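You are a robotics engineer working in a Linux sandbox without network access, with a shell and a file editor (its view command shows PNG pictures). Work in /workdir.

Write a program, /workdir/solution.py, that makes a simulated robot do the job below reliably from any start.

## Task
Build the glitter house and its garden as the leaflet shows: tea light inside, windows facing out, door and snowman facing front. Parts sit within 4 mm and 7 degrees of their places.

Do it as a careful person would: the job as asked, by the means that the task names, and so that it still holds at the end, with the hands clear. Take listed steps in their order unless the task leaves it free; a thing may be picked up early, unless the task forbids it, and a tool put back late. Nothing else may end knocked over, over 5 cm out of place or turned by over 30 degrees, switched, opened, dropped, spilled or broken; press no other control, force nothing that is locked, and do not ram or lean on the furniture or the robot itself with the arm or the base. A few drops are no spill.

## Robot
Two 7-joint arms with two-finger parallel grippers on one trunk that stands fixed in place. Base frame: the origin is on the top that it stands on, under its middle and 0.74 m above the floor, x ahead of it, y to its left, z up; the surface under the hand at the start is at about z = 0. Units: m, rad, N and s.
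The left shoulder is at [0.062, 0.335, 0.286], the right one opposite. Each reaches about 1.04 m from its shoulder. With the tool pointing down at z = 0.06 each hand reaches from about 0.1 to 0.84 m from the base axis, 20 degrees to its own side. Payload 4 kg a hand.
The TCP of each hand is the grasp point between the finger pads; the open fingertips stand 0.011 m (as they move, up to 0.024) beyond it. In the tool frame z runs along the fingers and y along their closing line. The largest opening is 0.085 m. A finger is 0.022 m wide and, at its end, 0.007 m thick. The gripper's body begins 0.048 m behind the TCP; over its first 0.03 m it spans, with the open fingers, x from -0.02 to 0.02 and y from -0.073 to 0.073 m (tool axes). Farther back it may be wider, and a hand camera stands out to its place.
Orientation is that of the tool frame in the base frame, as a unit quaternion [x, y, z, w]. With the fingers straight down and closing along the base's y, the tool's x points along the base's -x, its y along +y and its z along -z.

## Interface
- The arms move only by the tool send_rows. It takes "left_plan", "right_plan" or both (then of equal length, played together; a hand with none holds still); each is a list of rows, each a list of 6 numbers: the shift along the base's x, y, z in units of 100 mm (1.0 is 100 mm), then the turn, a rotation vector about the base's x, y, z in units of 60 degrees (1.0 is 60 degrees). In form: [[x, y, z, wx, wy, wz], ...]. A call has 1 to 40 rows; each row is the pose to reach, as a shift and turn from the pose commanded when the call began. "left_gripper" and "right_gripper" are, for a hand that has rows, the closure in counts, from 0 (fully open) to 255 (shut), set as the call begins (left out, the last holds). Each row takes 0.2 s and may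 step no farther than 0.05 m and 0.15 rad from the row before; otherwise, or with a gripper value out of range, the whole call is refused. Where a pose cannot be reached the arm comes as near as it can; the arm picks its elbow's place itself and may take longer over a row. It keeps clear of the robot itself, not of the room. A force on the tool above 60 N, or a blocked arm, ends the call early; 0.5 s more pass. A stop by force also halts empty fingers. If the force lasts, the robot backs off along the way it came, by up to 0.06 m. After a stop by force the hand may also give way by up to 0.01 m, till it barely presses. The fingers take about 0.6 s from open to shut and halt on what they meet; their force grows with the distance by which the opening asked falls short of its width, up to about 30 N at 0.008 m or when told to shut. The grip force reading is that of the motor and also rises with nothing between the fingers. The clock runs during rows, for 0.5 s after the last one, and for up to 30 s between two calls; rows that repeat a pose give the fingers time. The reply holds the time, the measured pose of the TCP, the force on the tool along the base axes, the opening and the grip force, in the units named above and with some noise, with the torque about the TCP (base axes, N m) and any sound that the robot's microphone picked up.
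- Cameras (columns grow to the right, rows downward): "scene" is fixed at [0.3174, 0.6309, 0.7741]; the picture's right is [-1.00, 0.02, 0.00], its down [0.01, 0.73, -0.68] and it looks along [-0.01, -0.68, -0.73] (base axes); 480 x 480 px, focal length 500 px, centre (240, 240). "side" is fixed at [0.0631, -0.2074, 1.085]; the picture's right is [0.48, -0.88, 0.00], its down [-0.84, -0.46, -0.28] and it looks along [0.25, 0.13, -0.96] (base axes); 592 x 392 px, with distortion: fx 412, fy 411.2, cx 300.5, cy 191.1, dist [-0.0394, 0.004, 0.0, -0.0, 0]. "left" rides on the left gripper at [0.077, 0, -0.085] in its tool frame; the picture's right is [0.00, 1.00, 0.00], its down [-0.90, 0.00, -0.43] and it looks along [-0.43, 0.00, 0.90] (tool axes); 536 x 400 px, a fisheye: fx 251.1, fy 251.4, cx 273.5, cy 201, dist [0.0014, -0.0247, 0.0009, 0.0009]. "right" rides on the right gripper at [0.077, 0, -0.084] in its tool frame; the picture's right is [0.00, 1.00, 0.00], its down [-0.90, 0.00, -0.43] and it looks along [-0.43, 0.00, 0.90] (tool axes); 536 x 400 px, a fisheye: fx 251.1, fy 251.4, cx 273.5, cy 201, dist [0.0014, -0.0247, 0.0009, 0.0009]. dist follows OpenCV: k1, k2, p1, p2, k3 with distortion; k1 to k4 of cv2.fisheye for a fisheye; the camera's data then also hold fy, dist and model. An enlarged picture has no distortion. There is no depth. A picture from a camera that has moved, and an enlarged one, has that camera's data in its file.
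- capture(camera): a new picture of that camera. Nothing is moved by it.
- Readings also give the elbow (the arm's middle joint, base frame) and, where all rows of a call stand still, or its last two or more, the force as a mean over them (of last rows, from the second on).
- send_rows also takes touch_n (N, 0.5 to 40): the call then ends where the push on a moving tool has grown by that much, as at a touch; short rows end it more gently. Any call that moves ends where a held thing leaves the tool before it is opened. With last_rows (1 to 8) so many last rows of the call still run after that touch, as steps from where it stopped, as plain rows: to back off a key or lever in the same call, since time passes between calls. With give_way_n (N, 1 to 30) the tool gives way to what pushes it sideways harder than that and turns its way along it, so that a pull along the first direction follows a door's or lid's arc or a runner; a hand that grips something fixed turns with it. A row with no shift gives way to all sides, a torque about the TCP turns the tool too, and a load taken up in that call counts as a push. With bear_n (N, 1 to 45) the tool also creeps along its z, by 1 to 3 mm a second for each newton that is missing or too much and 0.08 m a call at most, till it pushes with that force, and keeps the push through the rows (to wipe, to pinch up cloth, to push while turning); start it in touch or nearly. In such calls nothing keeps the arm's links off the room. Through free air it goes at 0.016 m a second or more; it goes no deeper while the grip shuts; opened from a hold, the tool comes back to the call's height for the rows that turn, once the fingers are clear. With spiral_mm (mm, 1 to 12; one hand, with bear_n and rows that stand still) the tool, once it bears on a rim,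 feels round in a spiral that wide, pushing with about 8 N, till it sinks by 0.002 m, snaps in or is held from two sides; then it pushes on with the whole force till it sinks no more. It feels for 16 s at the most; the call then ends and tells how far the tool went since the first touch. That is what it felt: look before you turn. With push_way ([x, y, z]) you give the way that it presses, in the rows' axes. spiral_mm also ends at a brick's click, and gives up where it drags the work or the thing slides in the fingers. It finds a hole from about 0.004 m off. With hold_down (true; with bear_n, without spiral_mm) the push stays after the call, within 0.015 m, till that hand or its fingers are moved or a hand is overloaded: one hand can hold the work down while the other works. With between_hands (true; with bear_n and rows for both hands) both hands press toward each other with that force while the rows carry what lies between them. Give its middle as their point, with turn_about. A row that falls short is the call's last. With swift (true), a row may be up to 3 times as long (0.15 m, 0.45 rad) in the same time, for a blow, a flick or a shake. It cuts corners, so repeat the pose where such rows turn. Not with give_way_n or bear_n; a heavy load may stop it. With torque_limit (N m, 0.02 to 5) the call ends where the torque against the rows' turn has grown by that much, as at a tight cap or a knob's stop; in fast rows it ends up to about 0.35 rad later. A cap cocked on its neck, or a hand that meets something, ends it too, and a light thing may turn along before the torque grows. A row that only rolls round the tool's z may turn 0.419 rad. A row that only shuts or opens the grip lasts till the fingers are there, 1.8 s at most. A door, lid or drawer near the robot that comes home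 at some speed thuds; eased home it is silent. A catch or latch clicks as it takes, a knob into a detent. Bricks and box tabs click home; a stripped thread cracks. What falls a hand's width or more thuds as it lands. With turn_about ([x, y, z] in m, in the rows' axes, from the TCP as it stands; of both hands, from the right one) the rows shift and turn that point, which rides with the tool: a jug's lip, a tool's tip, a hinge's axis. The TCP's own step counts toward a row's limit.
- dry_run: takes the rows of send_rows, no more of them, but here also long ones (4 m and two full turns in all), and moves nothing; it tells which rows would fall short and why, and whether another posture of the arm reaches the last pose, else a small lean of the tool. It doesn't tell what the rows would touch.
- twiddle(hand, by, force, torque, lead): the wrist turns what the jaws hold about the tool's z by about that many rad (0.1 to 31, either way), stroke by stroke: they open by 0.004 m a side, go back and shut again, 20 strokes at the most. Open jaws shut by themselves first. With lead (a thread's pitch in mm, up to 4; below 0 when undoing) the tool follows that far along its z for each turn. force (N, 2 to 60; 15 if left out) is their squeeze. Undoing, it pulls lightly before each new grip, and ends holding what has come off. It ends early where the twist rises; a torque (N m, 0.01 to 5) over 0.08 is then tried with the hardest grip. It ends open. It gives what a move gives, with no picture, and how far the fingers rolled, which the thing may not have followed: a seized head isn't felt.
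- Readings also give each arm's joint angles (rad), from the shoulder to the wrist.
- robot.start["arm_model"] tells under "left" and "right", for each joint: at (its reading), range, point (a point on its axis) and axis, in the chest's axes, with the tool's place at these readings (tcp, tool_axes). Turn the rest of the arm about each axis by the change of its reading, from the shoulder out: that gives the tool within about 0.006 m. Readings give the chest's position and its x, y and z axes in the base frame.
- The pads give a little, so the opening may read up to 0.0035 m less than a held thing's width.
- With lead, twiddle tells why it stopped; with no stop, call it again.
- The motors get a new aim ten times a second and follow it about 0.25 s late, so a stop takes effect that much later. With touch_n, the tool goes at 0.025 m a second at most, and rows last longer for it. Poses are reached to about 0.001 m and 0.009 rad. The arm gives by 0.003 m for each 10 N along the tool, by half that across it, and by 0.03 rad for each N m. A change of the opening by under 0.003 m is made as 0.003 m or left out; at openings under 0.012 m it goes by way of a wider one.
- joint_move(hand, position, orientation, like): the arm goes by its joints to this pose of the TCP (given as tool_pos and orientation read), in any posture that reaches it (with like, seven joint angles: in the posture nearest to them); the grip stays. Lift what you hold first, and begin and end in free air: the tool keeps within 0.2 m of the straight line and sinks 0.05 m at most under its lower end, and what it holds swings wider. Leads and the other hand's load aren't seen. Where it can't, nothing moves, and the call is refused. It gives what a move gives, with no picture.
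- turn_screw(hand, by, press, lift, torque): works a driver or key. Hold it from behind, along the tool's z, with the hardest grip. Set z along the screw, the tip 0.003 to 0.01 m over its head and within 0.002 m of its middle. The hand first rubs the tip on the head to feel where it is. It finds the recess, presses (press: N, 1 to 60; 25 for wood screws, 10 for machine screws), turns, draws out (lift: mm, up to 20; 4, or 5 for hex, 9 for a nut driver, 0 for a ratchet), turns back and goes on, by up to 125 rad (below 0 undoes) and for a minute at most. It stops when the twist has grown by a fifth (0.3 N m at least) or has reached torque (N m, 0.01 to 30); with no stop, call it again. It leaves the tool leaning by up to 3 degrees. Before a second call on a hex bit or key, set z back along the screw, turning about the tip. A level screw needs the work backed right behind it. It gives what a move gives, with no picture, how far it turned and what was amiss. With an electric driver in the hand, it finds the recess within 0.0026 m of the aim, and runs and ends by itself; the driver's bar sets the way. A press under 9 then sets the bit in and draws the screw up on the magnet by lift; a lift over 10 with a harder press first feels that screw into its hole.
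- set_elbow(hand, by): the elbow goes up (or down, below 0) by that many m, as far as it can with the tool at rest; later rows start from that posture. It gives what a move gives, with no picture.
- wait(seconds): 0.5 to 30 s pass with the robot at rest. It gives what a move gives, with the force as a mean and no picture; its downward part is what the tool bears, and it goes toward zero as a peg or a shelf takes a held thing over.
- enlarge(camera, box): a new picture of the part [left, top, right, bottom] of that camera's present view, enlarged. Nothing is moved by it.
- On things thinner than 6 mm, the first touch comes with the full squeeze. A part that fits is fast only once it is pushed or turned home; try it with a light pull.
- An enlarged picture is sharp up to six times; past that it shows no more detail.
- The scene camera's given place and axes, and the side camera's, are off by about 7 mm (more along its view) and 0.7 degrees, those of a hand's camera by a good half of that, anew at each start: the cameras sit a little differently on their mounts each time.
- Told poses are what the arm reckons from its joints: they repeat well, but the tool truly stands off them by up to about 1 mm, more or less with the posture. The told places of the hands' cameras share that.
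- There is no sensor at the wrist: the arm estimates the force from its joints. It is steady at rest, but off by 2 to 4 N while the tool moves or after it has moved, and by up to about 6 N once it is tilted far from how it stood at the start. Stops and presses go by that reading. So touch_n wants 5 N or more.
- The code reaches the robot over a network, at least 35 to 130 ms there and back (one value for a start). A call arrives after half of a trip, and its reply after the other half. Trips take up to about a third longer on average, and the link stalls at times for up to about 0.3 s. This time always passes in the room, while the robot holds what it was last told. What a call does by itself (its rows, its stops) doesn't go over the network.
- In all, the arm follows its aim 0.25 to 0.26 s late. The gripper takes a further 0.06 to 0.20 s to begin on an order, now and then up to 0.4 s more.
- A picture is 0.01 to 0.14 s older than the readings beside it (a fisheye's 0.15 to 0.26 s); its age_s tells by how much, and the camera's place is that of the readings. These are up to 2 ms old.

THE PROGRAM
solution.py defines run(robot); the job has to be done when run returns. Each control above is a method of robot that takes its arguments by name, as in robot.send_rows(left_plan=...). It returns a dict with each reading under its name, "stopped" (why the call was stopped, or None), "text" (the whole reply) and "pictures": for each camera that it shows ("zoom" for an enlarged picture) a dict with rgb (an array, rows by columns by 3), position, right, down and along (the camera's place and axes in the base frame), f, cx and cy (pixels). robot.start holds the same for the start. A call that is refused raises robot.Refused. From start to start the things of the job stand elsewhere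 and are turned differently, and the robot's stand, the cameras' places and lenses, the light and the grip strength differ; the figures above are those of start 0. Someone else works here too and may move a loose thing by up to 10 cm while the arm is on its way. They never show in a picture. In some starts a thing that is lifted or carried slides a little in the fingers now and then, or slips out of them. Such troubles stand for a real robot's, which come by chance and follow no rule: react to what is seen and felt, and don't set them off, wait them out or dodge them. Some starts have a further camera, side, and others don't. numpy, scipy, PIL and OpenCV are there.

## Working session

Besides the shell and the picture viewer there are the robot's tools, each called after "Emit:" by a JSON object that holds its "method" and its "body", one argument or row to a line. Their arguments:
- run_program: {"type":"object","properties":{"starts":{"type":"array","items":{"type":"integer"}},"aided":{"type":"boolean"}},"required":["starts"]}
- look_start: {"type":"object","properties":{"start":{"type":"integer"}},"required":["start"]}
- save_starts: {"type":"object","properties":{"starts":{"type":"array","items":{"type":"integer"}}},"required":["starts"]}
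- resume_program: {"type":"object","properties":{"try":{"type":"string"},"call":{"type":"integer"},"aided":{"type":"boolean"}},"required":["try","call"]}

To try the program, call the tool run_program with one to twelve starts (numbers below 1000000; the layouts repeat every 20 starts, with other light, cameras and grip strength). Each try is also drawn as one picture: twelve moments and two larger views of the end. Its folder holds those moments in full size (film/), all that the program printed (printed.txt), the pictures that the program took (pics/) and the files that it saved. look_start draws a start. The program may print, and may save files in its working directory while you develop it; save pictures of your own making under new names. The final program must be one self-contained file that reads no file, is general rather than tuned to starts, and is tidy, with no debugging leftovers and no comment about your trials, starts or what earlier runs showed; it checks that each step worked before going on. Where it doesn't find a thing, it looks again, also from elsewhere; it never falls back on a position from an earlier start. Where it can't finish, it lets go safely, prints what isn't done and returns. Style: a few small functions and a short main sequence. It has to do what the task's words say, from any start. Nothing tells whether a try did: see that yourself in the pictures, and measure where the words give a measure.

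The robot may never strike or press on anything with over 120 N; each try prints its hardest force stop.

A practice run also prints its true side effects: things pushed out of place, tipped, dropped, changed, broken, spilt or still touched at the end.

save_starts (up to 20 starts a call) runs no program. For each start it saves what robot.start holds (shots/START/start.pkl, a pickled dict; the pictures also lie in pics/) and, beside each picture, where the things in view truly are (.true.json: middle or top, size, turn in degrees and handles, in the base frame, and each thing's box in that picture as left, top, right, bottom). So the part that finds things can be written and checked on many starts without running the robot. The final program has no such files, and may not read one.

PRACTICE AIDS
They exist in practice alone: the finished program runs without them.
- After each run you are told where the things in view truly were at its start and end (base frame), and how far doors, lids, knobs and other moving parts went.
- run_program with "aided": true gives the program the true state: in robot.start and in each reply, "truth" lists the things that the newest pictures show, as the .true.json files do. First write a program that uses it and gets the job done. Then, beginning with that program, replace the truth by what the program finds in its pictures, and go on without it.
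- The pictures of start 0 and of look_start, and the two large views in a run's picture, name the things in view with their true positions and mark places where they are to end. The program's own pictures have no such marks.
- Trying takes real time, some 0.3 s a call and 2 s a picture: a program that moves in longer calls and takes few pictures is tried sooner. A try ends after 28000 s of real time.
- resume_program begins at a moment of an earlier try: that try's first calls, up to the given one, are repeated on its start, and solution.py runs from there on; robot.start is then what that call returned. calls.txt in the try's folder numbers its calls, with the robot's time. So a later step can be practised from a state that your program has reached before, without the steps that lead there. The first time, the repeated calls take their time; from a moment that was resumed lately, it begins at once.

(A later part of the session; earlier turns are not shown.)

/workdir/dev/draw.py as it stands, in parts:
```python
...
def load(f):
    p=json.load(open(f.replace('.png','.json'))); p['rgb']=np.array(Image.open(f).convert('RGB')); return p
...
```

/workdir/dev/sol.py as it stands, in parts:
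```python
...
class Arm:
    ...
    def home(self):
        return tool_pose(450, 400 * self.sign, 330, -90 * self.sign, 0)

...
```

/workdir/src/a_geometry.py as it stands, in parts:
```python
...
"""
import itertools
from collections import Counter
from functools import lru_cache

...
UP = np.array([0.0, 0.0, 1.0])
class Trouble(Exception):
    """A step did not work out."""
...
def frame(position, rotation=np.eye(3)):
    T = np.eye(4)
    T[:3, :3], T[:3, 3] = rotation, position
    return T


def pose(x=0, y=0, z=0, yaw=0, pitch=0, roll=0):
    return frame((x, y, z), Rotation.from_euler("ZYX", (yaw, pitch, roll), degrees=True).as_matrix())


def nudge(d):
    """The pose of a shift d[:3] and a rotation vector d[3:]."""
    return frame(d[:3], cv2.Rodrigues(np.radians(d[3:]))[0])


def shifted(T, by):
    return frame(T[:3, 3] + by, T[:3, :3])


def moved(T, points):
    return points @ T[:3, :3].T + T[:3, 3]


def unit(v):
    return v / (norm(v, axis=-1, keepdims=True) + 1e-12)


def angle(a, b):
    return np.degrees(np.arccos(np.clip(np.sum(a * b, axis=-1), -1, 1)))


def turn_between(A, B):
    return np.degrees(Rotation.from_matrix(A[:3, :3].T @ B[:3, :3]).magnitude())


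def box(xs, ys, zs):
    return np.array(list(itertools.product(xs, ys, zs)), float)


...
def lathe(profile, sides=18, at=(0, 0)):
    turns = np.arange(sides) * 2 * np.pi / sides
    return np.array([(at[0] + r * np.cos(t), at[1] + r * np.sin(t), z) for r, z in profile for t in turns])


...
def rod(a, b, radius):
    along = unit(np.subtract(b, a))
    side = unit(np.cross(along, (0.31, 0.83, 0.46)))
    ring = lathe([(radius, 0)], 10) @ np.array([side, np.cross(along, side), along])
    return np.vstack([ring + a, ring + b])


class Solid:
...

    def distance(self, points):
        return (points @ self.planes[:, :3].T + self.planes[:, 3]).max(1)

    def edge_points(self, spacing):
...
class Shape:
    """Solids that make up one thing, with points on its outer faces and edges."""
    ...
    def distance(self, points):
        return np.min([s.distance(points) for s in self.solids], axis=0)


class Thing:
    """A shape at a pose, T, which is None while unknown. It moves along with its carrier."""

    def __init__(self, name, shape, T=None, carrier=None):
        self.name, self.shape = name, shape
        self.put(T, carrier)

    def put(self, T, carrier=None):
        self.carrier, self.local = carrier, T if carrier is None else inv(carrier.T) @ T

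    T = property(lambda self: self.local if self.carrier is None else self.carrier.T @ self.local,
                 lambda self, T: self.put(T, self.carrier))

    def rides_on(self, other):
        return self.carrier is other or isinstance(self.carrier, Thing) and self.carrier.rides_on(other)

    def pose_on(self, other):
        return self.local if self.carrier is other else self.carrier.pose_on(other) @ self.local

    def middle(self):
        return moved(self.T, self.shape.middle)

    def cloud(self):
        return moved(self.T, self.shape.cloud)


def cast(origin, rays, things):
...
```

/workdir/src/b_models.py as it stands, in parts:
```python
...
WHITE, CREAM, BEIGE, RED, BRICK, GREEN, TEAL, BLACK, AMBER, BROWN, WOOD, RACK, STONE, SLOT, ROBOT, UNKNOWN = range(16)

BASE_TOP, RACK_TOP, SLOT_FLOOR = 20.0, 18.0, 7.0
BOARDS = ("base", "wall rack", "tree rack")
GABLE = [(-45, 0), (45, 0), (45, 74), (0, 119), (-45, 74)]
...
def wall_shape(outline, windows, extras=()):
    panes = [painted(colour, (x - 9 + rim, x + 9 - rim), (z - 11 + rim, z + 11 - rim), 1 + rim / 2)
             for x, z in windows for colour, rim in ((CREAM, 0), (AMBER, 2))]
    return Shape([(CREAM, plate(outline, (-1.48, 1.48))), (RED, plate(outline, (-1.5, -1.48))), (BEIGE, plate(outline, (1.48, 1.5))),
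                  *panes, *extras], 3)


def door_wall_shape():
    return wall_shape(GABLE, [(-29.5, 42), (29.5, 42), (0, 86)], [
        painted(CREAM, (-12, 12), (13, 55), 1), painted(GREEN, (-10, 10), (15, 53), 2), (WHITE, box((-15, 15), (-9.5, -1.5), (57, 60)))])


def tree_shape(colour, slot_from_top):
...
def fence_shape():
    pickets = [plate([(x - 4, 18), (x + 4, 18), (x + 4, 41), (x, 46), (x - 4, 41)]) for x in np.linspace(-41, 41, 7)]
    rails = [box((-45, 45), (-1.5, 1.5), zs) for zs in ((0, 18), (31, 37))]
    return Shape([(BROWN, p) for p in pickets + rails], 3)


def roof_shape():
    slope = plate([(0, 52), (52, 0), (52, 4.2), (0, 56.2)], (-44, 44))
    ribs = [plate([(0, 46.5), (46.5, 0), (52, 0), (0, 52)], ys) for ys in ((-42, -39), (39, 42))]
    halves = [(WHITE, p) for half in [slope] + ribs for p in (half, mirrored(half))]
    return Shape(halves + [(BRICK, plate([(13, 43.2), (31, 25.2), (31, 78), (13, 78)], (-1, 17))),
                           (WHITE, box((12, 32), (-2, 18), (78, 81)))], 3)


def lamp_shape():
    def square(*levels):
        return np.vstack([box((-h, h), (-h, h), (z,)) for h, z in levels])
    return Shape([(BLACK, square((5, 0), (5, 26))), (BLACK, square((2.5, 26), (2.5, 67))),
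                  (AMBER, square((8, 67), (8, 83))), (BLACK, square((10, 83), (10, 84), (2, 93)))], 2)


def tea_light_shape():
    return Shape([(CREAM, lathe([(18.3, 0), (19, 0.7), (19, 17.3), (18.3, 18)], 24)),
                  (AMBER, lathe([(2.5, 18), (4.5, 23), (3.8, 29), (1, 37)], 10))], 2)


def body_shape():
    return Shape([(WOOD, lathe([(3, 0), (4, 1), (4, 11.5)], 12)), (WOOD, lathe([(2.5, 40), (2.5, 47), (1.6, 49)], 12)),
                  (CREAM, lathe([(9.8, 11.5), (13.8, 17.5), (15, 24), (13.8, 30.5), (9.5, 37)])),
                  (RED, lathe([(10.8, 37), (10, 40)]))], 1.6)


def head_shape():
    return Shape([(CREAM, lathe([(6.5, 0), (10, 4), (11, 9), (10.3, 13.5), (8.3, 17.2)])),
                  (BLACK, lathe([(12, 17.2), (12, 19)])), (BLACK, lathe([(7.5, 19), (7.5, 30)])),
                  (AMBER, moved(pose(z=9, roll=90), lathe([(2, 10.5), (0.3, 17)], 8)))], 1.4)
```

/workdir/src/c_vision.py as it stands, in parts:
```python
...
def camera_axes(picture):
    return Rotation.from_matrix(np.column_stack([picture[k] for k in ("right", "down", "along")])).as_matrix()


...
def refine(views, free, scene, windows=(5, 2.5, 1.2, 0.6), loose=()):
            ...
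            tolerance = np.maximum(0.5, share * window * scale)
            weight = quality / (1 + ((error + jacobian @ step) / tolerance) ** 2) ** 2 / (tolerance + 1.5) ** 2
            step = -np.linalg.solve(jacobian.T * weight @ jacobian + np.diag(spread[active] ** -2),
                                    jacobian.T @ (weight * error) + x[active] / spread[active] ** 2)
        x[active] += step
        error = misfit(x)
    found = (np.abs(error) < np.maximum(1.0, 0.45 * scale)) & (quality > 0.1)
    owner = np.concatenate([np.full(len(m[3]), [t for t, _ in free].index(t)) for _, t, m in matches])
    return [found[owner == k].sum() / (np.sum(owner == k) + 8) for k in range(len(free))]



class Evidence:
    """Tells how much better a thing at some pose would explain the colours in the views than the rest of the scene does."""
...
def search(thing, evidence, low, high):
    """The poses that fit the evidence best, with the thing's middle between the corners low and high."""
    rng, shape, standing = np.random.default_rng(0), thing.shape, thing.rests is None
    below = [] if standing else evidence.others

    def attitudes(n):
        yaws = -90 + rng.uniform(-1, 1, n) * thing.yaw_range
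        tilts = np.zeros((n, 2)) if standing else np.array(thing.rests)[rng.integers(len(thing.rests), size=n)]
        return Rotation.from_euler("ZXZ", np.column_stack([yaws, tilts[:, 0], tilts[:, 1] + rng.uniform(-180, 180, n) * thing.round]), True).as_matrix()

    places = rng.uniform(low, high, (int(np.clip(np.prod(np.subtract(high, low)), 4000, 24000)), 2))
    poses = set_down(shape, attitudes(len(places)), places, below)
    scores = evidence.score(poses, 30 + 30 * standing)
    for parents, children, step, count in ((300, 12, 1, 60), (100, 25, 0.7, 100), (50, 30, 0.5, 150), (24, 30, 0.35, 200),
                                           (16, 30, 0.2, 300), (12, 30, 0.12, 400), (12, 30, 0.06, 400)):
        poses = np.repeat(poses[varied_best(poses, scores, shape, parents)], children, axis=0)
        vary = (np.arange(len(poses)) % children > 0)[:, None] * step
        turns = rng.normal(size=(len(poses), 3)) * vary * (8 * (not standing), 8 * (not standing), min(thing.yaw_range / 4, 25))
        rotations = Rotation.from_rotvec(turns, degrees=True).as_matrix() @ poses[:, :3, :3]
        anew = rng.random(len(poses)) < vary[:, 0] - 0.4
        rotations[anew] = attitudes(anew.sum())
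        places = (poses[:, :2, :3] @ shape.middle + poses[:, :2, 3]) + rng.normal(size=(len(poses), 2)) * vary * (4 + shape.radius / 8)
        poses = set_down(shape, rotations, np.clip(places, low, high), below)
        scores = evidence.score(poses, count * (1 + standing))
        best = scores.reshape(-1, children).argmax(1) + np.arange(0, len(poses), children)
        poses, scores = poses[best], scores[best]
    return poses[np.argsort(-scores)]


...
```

```bash
cd /workdir && python3 -c "
import pickle,numpy as np
s=pickle.load(open('shots/0/start.pkl','rb'))
for h in ('left','right'): print(np.degrees(s['arm_model'][h]['range']).round().tolist())
print([k for k in s])
"; cat runs/010_start41/printed.txt | head; cat runs/010_start58/printed.txt | head -3; grep -h "dry_run\|reach" runs/*/printed.txt | cut -c1-400 | sort | uniq -c | sort -rn | head -8; cat dev/exp1.py | head -40
```

```text
[[-175.0, 175.0], [-126.0, 126.0], [-175.0, 175.0], [2.0, 145.0], [-175.0, 175.0], [-117.0, 117.0], [-175.0, 175.0]]
[[-175.0, 175.0], [-126.0, 126.0], [-175.0, 175.0], [2.0, 145.0], [-175.0, 175.0], [-117.0, 117.0], [-175.0, 175.0]]
['stopped', 'text', 't', 'left_tool_pos', 'left_orientation', 'left_force', 'left_moment', 'left_finger_gap', 'left_gripper_force', 'left_joint angles', 'left_elbow', 'right_tool_pos', 'right_orientation', 'right_force', 'right_moment', 'right_finger_gap', 'right_gripper_force', 'right_joint angles', 'right_elbow', 'chest position', 'chest axes', 'pictures', 'arm_model']
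7.6 [-0.201, 0.208, -0.026, 1.55, 0.007, 1.382, -1.398] 4.2 [-0.19, 0.209, -0.01, 1.546, 0.002, 1.388, -1.391] 4.2 [-0.173, 0.208, 0.007, 1.548, 0.003, 1.386, -1.389] 7.6 [-0.213, 0.209, -0.038, 1.546, 0.007, 1.386, -1.396]       2 [0.16, -0.33, 0.03] {'stopped': None, 'text': 'every row is in reach', 'every row is in reach': '', 'truth': [{'name': 'snowy base', 'centre': [0.369, -0.046, 0.013], 'size': [0.28, 0.17, 0.026], 'yaw': -99.0, 'tilt': 0, 'foot_top_z': [0.0, 0.026]}, {'name': 'battery tea light', 'centre': [0.305, 0.155, 0.037], 'size': [0.038, 0.038, 0.037], 'yaw': 0.0, 'tilt': 0, 'foot_top_z': [0.018, 0.055]}, {'
      2 [0.14, -0.33, 0.03] {'stopped': None, 'text': 'every row is in reach', 'every row is in reach': '', 'truth': [{'name': 'snowy base', 'centre': [0.369, -0.046, 0.013], 'size': [0.28, 0.17, 0.026], 'yaw': -99.0, 'tilt': 0, 'foot_top_z': [0.0, 0.026]}, {'name': 'battery tea light', 'centre': [0.305, 0.155, 0.037], 'size': [0.038, 0.038, 0.037], 'yaw': 0.0, 'tilt': 0, 'foot_top_z': [0.018, 0.055]}, {'
      1 {'stopped': None, 'text': 'every row is in reach', 'every row is in reach': ''}
      1 left hand would fall short: row 24 (row 24: joint 6, 7 at its end (1 is at the shoulder); short by 0.001 m and 0.122 rad; another posture of the arm reaches the last pose)
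      1 left hand would fall short: row 1, 2, 3 (row 1: joint 1, 7 at its end (1 is at the shoulder); short by 0.002 m and 0.646 rad; another posture of the arm reaches the last pose)
      1 [0.3, -0.3, 0.03] {'stopped': None, 'text': 'every row is in reach', 'every row is in reach': '', 'truth': [{'name': 'snowy base', 'centre': [0.369, -0.046, 0.013], 'size': [0.28, 0.17, 0.026], 'yaw': -99.0, 'tilt': 0, 'foot_top_z': [0.0, 0.026]}, {'name': 'battery tea light', 'centre': [0.305, 0.155, 0.037], 'size': [0.038, 0.038, 0.037], 'yaw': 0.0, 'tilt': 0, 'foot_top_z': [0.018, 0.055]}, {'na
      1 [0.2, -0.33, 0.03] {'stopped': None, 'text': 'right hand would fall short: row 1 (row 1: joint 4 at its end (1 is at the shoulder); short by 0.091 m and 0.75 rad; no clear posture reaches the last pose from here; it does with the tool turned by [-0.436, 0.297, 0.0] rad about the base axes)', 'right hand would fall short': 'row 1 (row 1: joint 4 at its end (1 is at the shoulder); short by 0.091 m a
      1 [0.2, -0.33, 0.03] {'stopped': None, 'text': 'right hand would fall short: row 1 (row 1: joint 4 at its end (1 is at the shoulder); short by 0.089 m and 0.0 rad; no clear posture reaches the last pose from here; it does with the tool turned by [-0.367, 0.367, 0.0] rad about the base axes)', 'right hand would fall short': 'row 1 (row 1: joint 4 at its end (1 is at the shoulder); short by 0.089 m an
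def T(b,name,k=0):
    return sorted([t for t in b.truth if t['name']==name],key=lambda t:t['centre'][0])[k]
def loc(t,q):
    return np.array(t['centre'])+Rot.from_euler('z',t['yaw'],degrees=True).apply(np.array(q)/1000)
def cnt(g): return int(np.clip(255*(1-g/85.6),0,255))
def tip(g): return (24.5-(57.15-np.sqrt(57.15**2-(g/2-6)**2)))/1000
def go(b,h,p,R,**k):
    p0,R0=b.cmd[h]; 
    y0=b.yaw[h]; y1=R[0]
    while abs(y1-y0)>120:
        y0+=np.sign(y1-y0)*100; b.move(h,b.cmd[h][0],down(y0))
    b.yaw[h]=y1
    return b.move(h,p,down(*R),**k)
def info(r,h): return f"pos {r[h+'_tool_pos']} F {r.get(h+'_mean force',r[h+'_force'])} M {r[h+'_moment']} gap {r[h+'_finger_gap']} gf {r[h+'_gripper_force']} "+' '.join(l for l in r['text'].split('\n') if 'sound' in l or 'hear' in l)
def pick(b,h,tp,w,yaw,pitch=0,op=25):
    p=np.array(tp)-down(yaw,pitch).apply([0,0,tip(w)])
    go(b,h,[p[0],p[1],0.26],(yaw,pitch),grip=cnt(op)); b.move(h,p+[0,0,0.03]); b.move(h,p,step=0.01,hold=1)
    r=b.move(h,p,grip=255,hold=4); print(' grip',info(r,h))
    r=b.move(h,p+[0,0,0.02],step=0.005,hold=2); print(' lift',info(r,h))
    b.move(h,[p[0],p[1],0.26])
    return p
def show(b,h,P,halves=(62,),yaws=(0,)):
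    o='right' if h=='left' else 'left'; s=1 if h=='left' else -1
    for y in yaws:
        go(b,h,[0.36,s*0.14,0.30],(y,0),hold=2)
        pic=b.r.capture(camera=h)['pictures'][h] if y==yaws[0] else None
        if pic: zoom_at(b.r,h,pic,[0.36,s*0.14,0.30+P],70)
        if y==yaws[0]:
            p,R=cam_pose([0.36,-s*0.13,0.30+P],s*90,55); go(b,o,p,(s*90,55),hold=2)
            po=b.r.capture(camera=o)['pictures'][o]
        for half in halves: r=zoom_at(b.r,o,po,[0.36,s*0.14,0.30+P],half)
    go(b,o,[0.42,-s*0.33,0.32],(0,0))
def place(b,h,p,yaw,pitch=0,op=22,name=''):
    p=np.array(p)
    go(b,h,[p[0],p[1],0.26],(yaw,pitch)); r=b.move(h,p+[0,0,0.016+(0.05 if 'teal' in name else 0)],hold=2); print(' hover',info(r,h))
    pic=b.r.capture(camera=h)['pictures'][h]; zoom_at(b.r,h,pic,p-[0,0,0.06],75)
    r=b.move(h,p-[0,0,0.002],step=0.005,touch_n=8); print(' aim',np.round(p,4),'down',info(r,h))
    r=b.move(h,b.cmd[h][0],grip=cnt(op),hold=3)
    b.move(h,[p[0],p[1],0.26],hold=1)
    r=b.r.capture(camera=h); B=[t for t in r['truth'] if t['name']=='snowy base'][0]
```

```bash
cd /workdir && python3 - <<'EOF'
import re
p='src/a_geometry.py'; s=open(p).read()
s=s.replace('''import itertools
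from collections import Counter
''','''import heapq
import itertools
from collections import Counter, namedtuple
''')
s=s.replace('''    def distance(self, points):
        return np.min([s.distance(points) for s in self.solids], axis=0)
''','''    def distance(self, other, T, limit):
        """The distance, up to a limit, to another shape at the pose T."""
        middle, points = moved(T, other.middle), None
        if norm(middle - self.middle) < self.radius + other.radius + limit:
            for solid in self.solids:
                if solid.distance(middle[None])[0] < other.radius + limit:
                    points = moved(T, other.cloud) if points is None else points
                    limit = min(limit, solid.distance(points).min())
        return limit
''')
s=s.replace('''    """A shape at a pose, T, which is None while unknown. It moves along with its carrier."""

    def __init__(self, name, shape, T=None, carrier=None):
        self.name, self.shape = name, shape
        self.put(T, carrier)
''','''    """A shape at a pose, T. It moves along with its carrier."""

    rests = None

    def __init__(self, name, shape, T=np.eye(4), carrier=None):
        self.name, self.shape = name, shape
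        self.put(T, carrier)
''')
s=s.replace('''
    def cloud(self):
        return moved(self.T, self.shape.cloud)
''','')
open(p,'w').write(s)

p='src/c_vision.py'; s=open(p).read()
s=s.replace('''        yaws = -90 + rng.uniform(-1, 1, n) * thing.yaw_range
        tilts = np.zeros((n, 2)) if standing else np.array(thing.rests)[rng.integers(len(thing.rests), size=n)]
        return Rotation.from_euler("ZXZ", np.column_stack([yaws, tilts[:, 0], tilts[:, 1] + rng.uniform(-180, 180, n) * thing.round]), True).as_matrix()
''','''        yaws, spins = rng.uniform(-1, 1, (2, n))
        tilts, rolls = np.zeros((2, n)) if standing else np.array(thing.rests)[rng.integers(len(thing.rests), size=n)].T
        return Rotation.from_euler("ZXZ", np.column_stack([yaws * (40 if standing else 180) - 90, tilts, spins * rolls]), True).as_matrix()
''')
s=s.replace('''(8 * (not standing), 8 * (not standing), min(thing.yaw_range / 4, 25))''','''((0, 0, 9) if standing else (8, 8, 25))''')
s=s.replace('''range(len(free))]



class''','''range(len(free))]


class''')
open(p,'w').write(s)
EOF
cat >> src/b_models.py <<'EOF'


Grip = namedtuple("Grip", "T width cost")


def fingertip(gap):
    """How far the fingers reach beyond the TCP."""
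    return 24.5 - 57.15 + np.sqrt(57.15 ** 2 - (gap / 2 - 6) ** 2)


def pinches(width, lowest, across=(0,), leans=range(-45, 46, 15), spins=(0,), at=(0, 0), cost=0):
    """Poses of the hand on an upright part, with the pads reaching down to the lowest level."""
    grips = []
    for x, lean, spin, flip in itertools.product(across, leans, spins, (0, 180)):
        pad = pose(x, 0, lowest + 11 * (abs(np.sin(np.radians(lean))) + np.cos(np.radians(lean))), pitch=180 + lean)
        grips.append(Grip(pose(*at, yaw=spin) @ pad @ pose(z=11 - fingertip(width), yaw=flip), width, cost + (lean / 15) ** 2 + abs(x) / 3))
    return grips


class Part(Thing):
    """A piece of the kit: where it sits on its support, by which turns it may sit there, and how it can be gripped.

    rests lists how it may lie about: the tilt of its axis, and by how much it may be rolled about that.
    """

    def __init__(self, name, shape, support, seat, grips, turns=(0,), rests=((90, 0), (-90, 0)), rack=None, slot=np.eye(4)):
        super().__init__(name, shape, slot, rack)
        self.support, self.seats, self.grips, self.rests = support, [seat @ pose(yaw=turn) for turn in turns], grips, rests
        self.round = len(turns) > 4
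        self.freedom = (4, 4, 4, 5, 5, 0 if self.round else 6)

    def offset(self, support, seat):
        """By how many mm and degrees it is off a seat."""
        goal = support.T @ seat
        turn = angle(self.T[:3, 2], goal[:3, 2]) if self.round else turn_between(self.T, goal)
        return norm(self.middle() - moved(goal, self.shape.middle)), turn

    def seated(self):
        return any(shift < 3.5 and turn < 6 for shift, turn in (self.offset(self.support, seat) for seat in self.seats))


def kit(base, wall_rack, tree_rack):
    """The parts in the leaflet's order."""
    around, side = range(0, 360, 30), [(-30, 0), (30, 0), (30, 72), (-30, 72)]

    def racked(name, shape, seat, grips, rack, slot, turns=(0,), support=base):
        return Part(name, shape, support, seat, grips, turns, rack=rack, slot=pose(*slot, RACK_SLOT_FLOOR))

    def slot(x, y, yaw=0):
        return pose(x, y, SLOT_FLOOR, yaw)

    light = Part("tea light", tea_light_shape(), base, pose(0, 32, BASE_TOP),
                 pinches(38, 8.5, (0, -4), (0, 15, 30, 45, 60), around), around, [(0, 0), (90, 0), (133, 0)])
    gables = [racked("back wall", wall_shape(GABLE, [(-20, 45), (20, 45)]), slot(0, 66, 180), pinches(3, 88), wall_rack, (-51, 91)),
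              racked("door wall", door_wall_shape(), slot(0, -2), pinches(3, 88), wall_rack, (-51, 39))]
    sides = [racked(f"{name} wall", wall_shape(side, [(-14, 45), (14, 45)]), slot(42.5 * sign, 32, 90 * sign), pinches(3, 52),
                    wall_rack, (61, y)) for name, sign, y in (("left", -1, 39), ("right", 1, 91))]
    roof = Part("roof", roof_shape(), base, pose(0, 32, 74.5), pinches(20, 60, spins=(0, 90), at=(22, 8)), rests=[(0, 0), (11, 180)])
    greens = [racked(f"{name} green tree half", tree_shape(GREEN, True), slot(*at), pinches(3, 72), tree_rack, (-68.5, y), (0, 180))
              for name, at, y in (("left", (-100, 40), -84.5), ("right", (100, 34), -28.5))]
    teals = [racked(f"{name} teal tree half", tree_shape(TEAL, False), np.eye(4), pinches(3, 68, (-16.5, 16.5)), tree_rack, (-68.5, y),
                    (90, -90), green) for name, green, y in zip(("left", "right"), greens, (27.5, 83.5))]
    lamp = racked("street lamp", lamp_shape(), slot(68, -28), pinches(20, 68, spins=(0, 90)), tree_rack, (87.5, -74.5), (0, 180, 90, -90))
    body = Part("snowman body", body_shape(), base, pose(-72, -30, 8.5),
                pinches(30, 16, (0,), (0, 15, 30, 45, 60), around), around, [(0, 0), (90, 0)])
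    head = Part("snowman head", head_shape(), body, pose(z=40), pinches(15, 20, (0, -3, -6), (0, 15, 30, 45, 60), around),
                rests=[(0, 0), (85, 180)])
    fences = [racked(f"{name} fence", fence_shape(), slot(x, -70), pinches(3, 24, (0, -14, 14)), wall_rack, (-51, y), (0, 180))
              for name, x, y in (("left", -78, -21), ("right", 78, -76))]
    return [light, *gables, *sides, roof, *greens, *teals, lamp, body, head, *fences]
EOF
sed -i 's/^BASE_TOP, RACK_TOP, SLOT_FLOOR = 20.0, 18.0, 7.0/BASE_TOP, SLOT_FLOOR, RACK_TOP, RACK_SLOT_FLOOR = 20.0, 7.0, 18.0, 6.0/' src/b_models.py
cat > src/d_robot.py <<'EOF'


# ---------------------------------------------------------------- the robot

DOWN = pose(pitch=180)
UPPER_ARM, FOREARM, WRIST, OPEN = 420.0, 314.0, 310.0, 85.6


@lru_cache(None)
def hand_shape(gap):
    inner, tip, knuckle = gap / 2, fingertip(gap), 62 + gap * 0.155

    def level(z, half_width, y0, y1):
        return box((-half_width, half_width), (y0, y1), (z,))

    finger = [np.vstack([level(tip, 11, inner, inner + 7), level(tip - 6.5, 11.5, inner, inner + 12.5),
                         level(tip - 39, 12.5, inner, inner + 12.5)]),
              np.vstack([level(tip - 39, 19, inner + 1, inner + 18), level(tip - 46, 19, inner, inner + 31), level(-60, 19, 5, 25)]),
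              np.vstack([level(tip - 46, 14, inner + 10, inner + 31), level(gap * 0.3 - 60, 14, knuckle - 15, knuckle),
                         level(-92, 14, 20, knuckle), level(-110, 14, 20, 40)])]
    body = [np.vstack([level(-48, 19, -20, 20), level(-97, 32, -38, 38)]), lathe([(39, -97), (39, -135), (47, -160), (47, -350)], 12),
            box((-56, -30), (-16, 16), (-121, -82)), box((30, 88), (-15, 15), (-125, -89)), box((30, 82), (-46, 46), (-172, -133))]
    return Shape([(ROBOT, p) for p in finger + [f * (1, -1, 1) for f in finger] + body], 14)


@lru_cache(None)
def trunk():
    columns = [lathe([(48, 0), (48, 200), (55, 290), (40, 345)], 16, (60, y)) for y in (-331, 331)]
    mast = [lathe([(45, 0), (45, 90)], 12), box((-130, 60), (-28, 28), (90, 135)), box((-130, 25), (-22, 22), (135, 700))]
    return [Thing("trunk", Shape([(ROBOT, p)], 5)) for p in columns + mast]


def tool_pose(x, y, z, yaw, pitch):
    """At yaw 0 the hand's camera looks away from the robot; pitch lifts its gaze."""
    return pose(x, y, z, yaw, -pitch) @ DOWN


class Arm:
    """One arm with its gripper and camera."""

    def __init__(self, robot, side):
        self.robot, self.side, self.sign = robot, side, 1 if side == "left" else -1
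        self.shoulder = np.add(robot.start["chest position"], robot.start["arm_model"][side]["point"][1]) * 1000
        self.read(robot.start)
        self.lens = robot.start["pictures"][side]
        self.mount = inv(self.T) @ frame(np.array(self.lens["position"]) * 1000, camera_axes(self.lens))
        self.correction, self.white = np.eye(4), np.full(3, 200.0)
        self.home = tool_pose(450, 400 * self.sign, 330, -90 * self.sign, 0)

    def read(self, reply):
        position, turn, gap, elbow = (np.array(reply[f"{self.side}_{k}"]) for k in ("tool_pos", "orientation", "finger_gap", "elbow"))
        self.T = frame(position * 1000, Rotation.from_quat(turn).as_matrix())
        self.gap, self.elbow = float(np.clip(gap * 1000, 0, OPEN)), elbow * 1000
        return reply["stopped"]

    def call(self, control, **arguments):
        try:
            return getattr(self.robot, control)(**arguments)
        except self.robot.Refused as refusal:
            raise Trouble(f"{control} was refused: {refusal}") from refusal

    def parts(self):
        wrist = moved(self.T, -WRIST * UP)
        links = Shape([(ROBOT, rod(wrist, self.elbow, 48)), (ROBOT, rod(self.elbow, self.shoulder, 55))], 30)
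        return [Thing("hand", hand_shape(round(self.gap)), self.T), Thing("links", links)]

    def waypoint(self, T):
        """Position, lean and yaw of a pose, and the twist of the wrist there. The yaw never wraps within the wrist's range."""
        lean = unit(np.cross(-UP, T[:3, 2]))[:2] * angle(-UP, T[:3, 2])
        x, y, _ = T[:3, 1] @ nudge(np.r_[0, 0, 0, lean, 0])[:3, :3]
        ahead, left, _ = moved(T, -WRIST * UP) - self.shoulder
        neutral = np.degrees(np.arctan2(left, ahead)) + 180
        twist = (np.degrees(np.arctan2(-x, y)) - neutral + 180) % 360 - 180
        return np.r_[T[:3, 3], lean, neutral + twist], twist

    def raised_elbow(self, T):
        to_wrist = moved(T, -WRIST * UP) - self.shoulder
        along = min(UPPER_ARM, (UPPER_ARM ** 2 - FOREARM ** 2 + to_wrist @ to_wrist) / (2 * norm(to_wrist)))
        up = unit(UP - unit(to_wrist) * unit(to_wrist)[2])
        return self.shoulder + unit(to_wrist) * along + up * np.sqrt(max(0, UPPER_ARM ** 2 - along ** 2))

    def strain(self, T):
        """How near a pose is to the limits of the arm, which lie at 1."""
        wrist = moved(T, -WRIST * UP)
        bend = angle(unit(wrist - self.raised_elbow(T)), T[:3, 2])
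        return max(abs(self.waypoint(T)[1]) / 155, bend / 112, abs(norm(wrist - self.shoulder) - 485) / 222)

    def line(self, start, goal, step=46):
        """Poses from start (left out) to goal, a row apart."""
        a, b = self.waypoint(start)[0], self.waypoint(goal)[0]
        count = int(max(norm((b - a)[:3]) / step, (1.6 * norm((b - a)[3:5]) + abs(b - a)[5]) / 8.2)) + 1
        return [nudge(np.r_[w[:5], 0]) @ pose(yaw=w[5]) @ DOWN for w in np.linspace(a, b, count + 1)[1:]]

    def rows(self, poses):
        rows, turn = [], np.zeros(3)
        for T in poses:
            short = Rotation.from_matrix(T[:3, :3] @ self.T[:3, :3].T).as_rotvec()
            turn = min(short, short - 2 * np.pi * unit(short), key=lambda way: norm(way - turn))
            rows.append([*((T[:3, 3] - self.T[:3, 3]) / 100).tolist(), *(turn * 3 / np.pi).tolist()])
        return rows

    def reaches(self, poses):
        rows = self.rows(poses)[::-1][::len(poses) // 40 + 1][::-1]
        try:
            return "fall short" not in self.call("dry_run", **{f"{self.side}_plan": rows})["text"]
        except Trouble:
            return False

    def follow(self, poses, gap=None, **options):
        """Moves through the poses and rests at the last. Returns why it stopped early, if it did."""
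        poses = [*poses, poses[-1]]
        if gap is not None:
            options[f"{self.side}_gripper"] = int(np.clip(round(255 * (1 - gap / OPEN)), 0, 255))
        while poses:
            count = next((k for k, T in enumerate(poses) if k == 40 or turn_between(self.T, T) > 170), len(poses))
            stopped = self.read(self.call("send_rows", **{f"{self.side}_plan": self.rows(poses[:count])}, **options))
            if stopped:
                return stopped
            if norm(self.T[:3, 3] - poses[count - 1][:3, 3]) > 6 or turn_between(self.T, poses[count - 1]) > 4:
                return "the arm fell short"
            poses = poses[count:]
        return None

    def go(self, poses, gap=None):
        stopped = self.follow(poses, gap)
        if stopped:
            raise Trouble(stopped)

    def glide(self, goal, step=12):
        """Goes straight to a pose and takes out what it is left off by."""
        self.go(self.line(self.T, goal, step))
        if norm(self.T[:3, 3] - goal[:3, 3]) > 0.25 or turn_between(self.T, goal) > 0.15:
            self.go([goal])

    def fingers(self, gap):
        self.go([self.T] * 3, gap)

    def reset_posture(self):
        self.read(self.call("joint_move", hand=self.side, position=(self.home[:3, 3] / 1000).tolist(),
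                            orientation=Rotation.from_matrix(self.home[:3, :3]).as_quat().tolist(), like=[-0.17, 0.2, 0, 1.55, 0, 1.4, -1.4]))

    def camera(self):
        return self.T @ self.mount

    def picture(self, point, radius):
        """An enlarged picture of what lies within the radius of a point."""
        x, y, z = moved(inv(self.camera()), point)
        half = np.clip(np.arctan2(radius, norm((x, y, z))) * self.lens["f"] / np.sqrt(2), 16, 130)
        centre = unit(np.array([x, y])) * np.arctan2(np.hypot(x, y), z) * self.lens["f"] + (self.lens["cx"], self.lens["cy"])
        centre = np.clip(centre, half, np.array(self.lens["rgb"].shape[1::-1]) - half)
        return self.call("enlarge", camera=self.side, box=[int(v) for v in (*centre - half, *centre + half)])["pictures"]["zoom"]
EOF
cat > src/e_routes.py <<'EOF'


# ---------------------------------------------------------------- finding ways

CRUISE, MARGIN = 175.0, 20.0


class Hand:
    """An arm's hand at some opening, with what it holds (a shape and its pose in the hand), among obstacles."""

    def __init__(self, arm, gap, obstacles, load=None):
        self.arm, self.obstacles = arm, [(t.shape, inv(t.T)) for t in obstacles]
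        self.bodies = [(hand_shape(round(gap)), np.eye(4))] + [load] * bool(load)

    def clearance(self, T, limit=MARGIN):
        limit = min(limit, self.lowest(T))
        for (body, local), (shape, back) in itertools.product(self.bodies, self.obstacles):
            there = back @ T @ local
            limit = body.distance(shape, inv(there), limit) if shape.radius < min(100, body.radius) else shape.distance(body, there, limit)
        return limit

    def lowest(self, T):
        return min(moved(T @ local, body.outline)[:, 2].min() for body, local in self.bodies)

    def passes(self, poses, margin):
        return all(self.arm.strain(T) < 1.05 for T in poses) and all(self.clearance(T, margin) >= margin for T in poses)

    def ways_out(self, T):
        """Poses at cruising height that can be reached straight from T, without coming closer to anything."""
        rise, margin = CRUISE - self.lowest(T), min(8, self.clearance(T) - 0.7)
        if rise < 1:
            yield T
            return
        back = -T[:3, 2]
        for way in (back, UP, back + UP, *(2 * UP + pose(yaw=yaw)[:3, 0] for yaw in range(0, 360, 45))):
            goal = shifted(T, way / max(way[2], 0.4) * rise)
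            if self.passes(self.arm.line(T, goal, 10), margin):
                yield goal

    def routes(self, start, goal):
        """Ways from start to goal: out of the tight place, across at cruising height, and in."""
        rng, line = np.random.default_rng(0), self.arm.line
        outs, ins = (list(itertools.islice(self.ways_out(T), 2)) for T in (start, goal))
        for attempt in range(40 * bool(outs and ins)):
            a, b = outs[attempt // 2 % len(outs)], ins[attempt % len(ins)]
            across = line(a, b)
            if attempt >= 4:
                via = shifted(across[rng.integers(len(across))], rng.uniform((-60, -120, 0), (160, 120, 100)))
                across = line(a, via) + line(via, b)
            if self.passes(across, min(self.clearance(a), self.clearance(b)) - 1):
                yield line(start, a, 22) + across + line(b, goal, 22)
EOF
```

```text
(no output)
```

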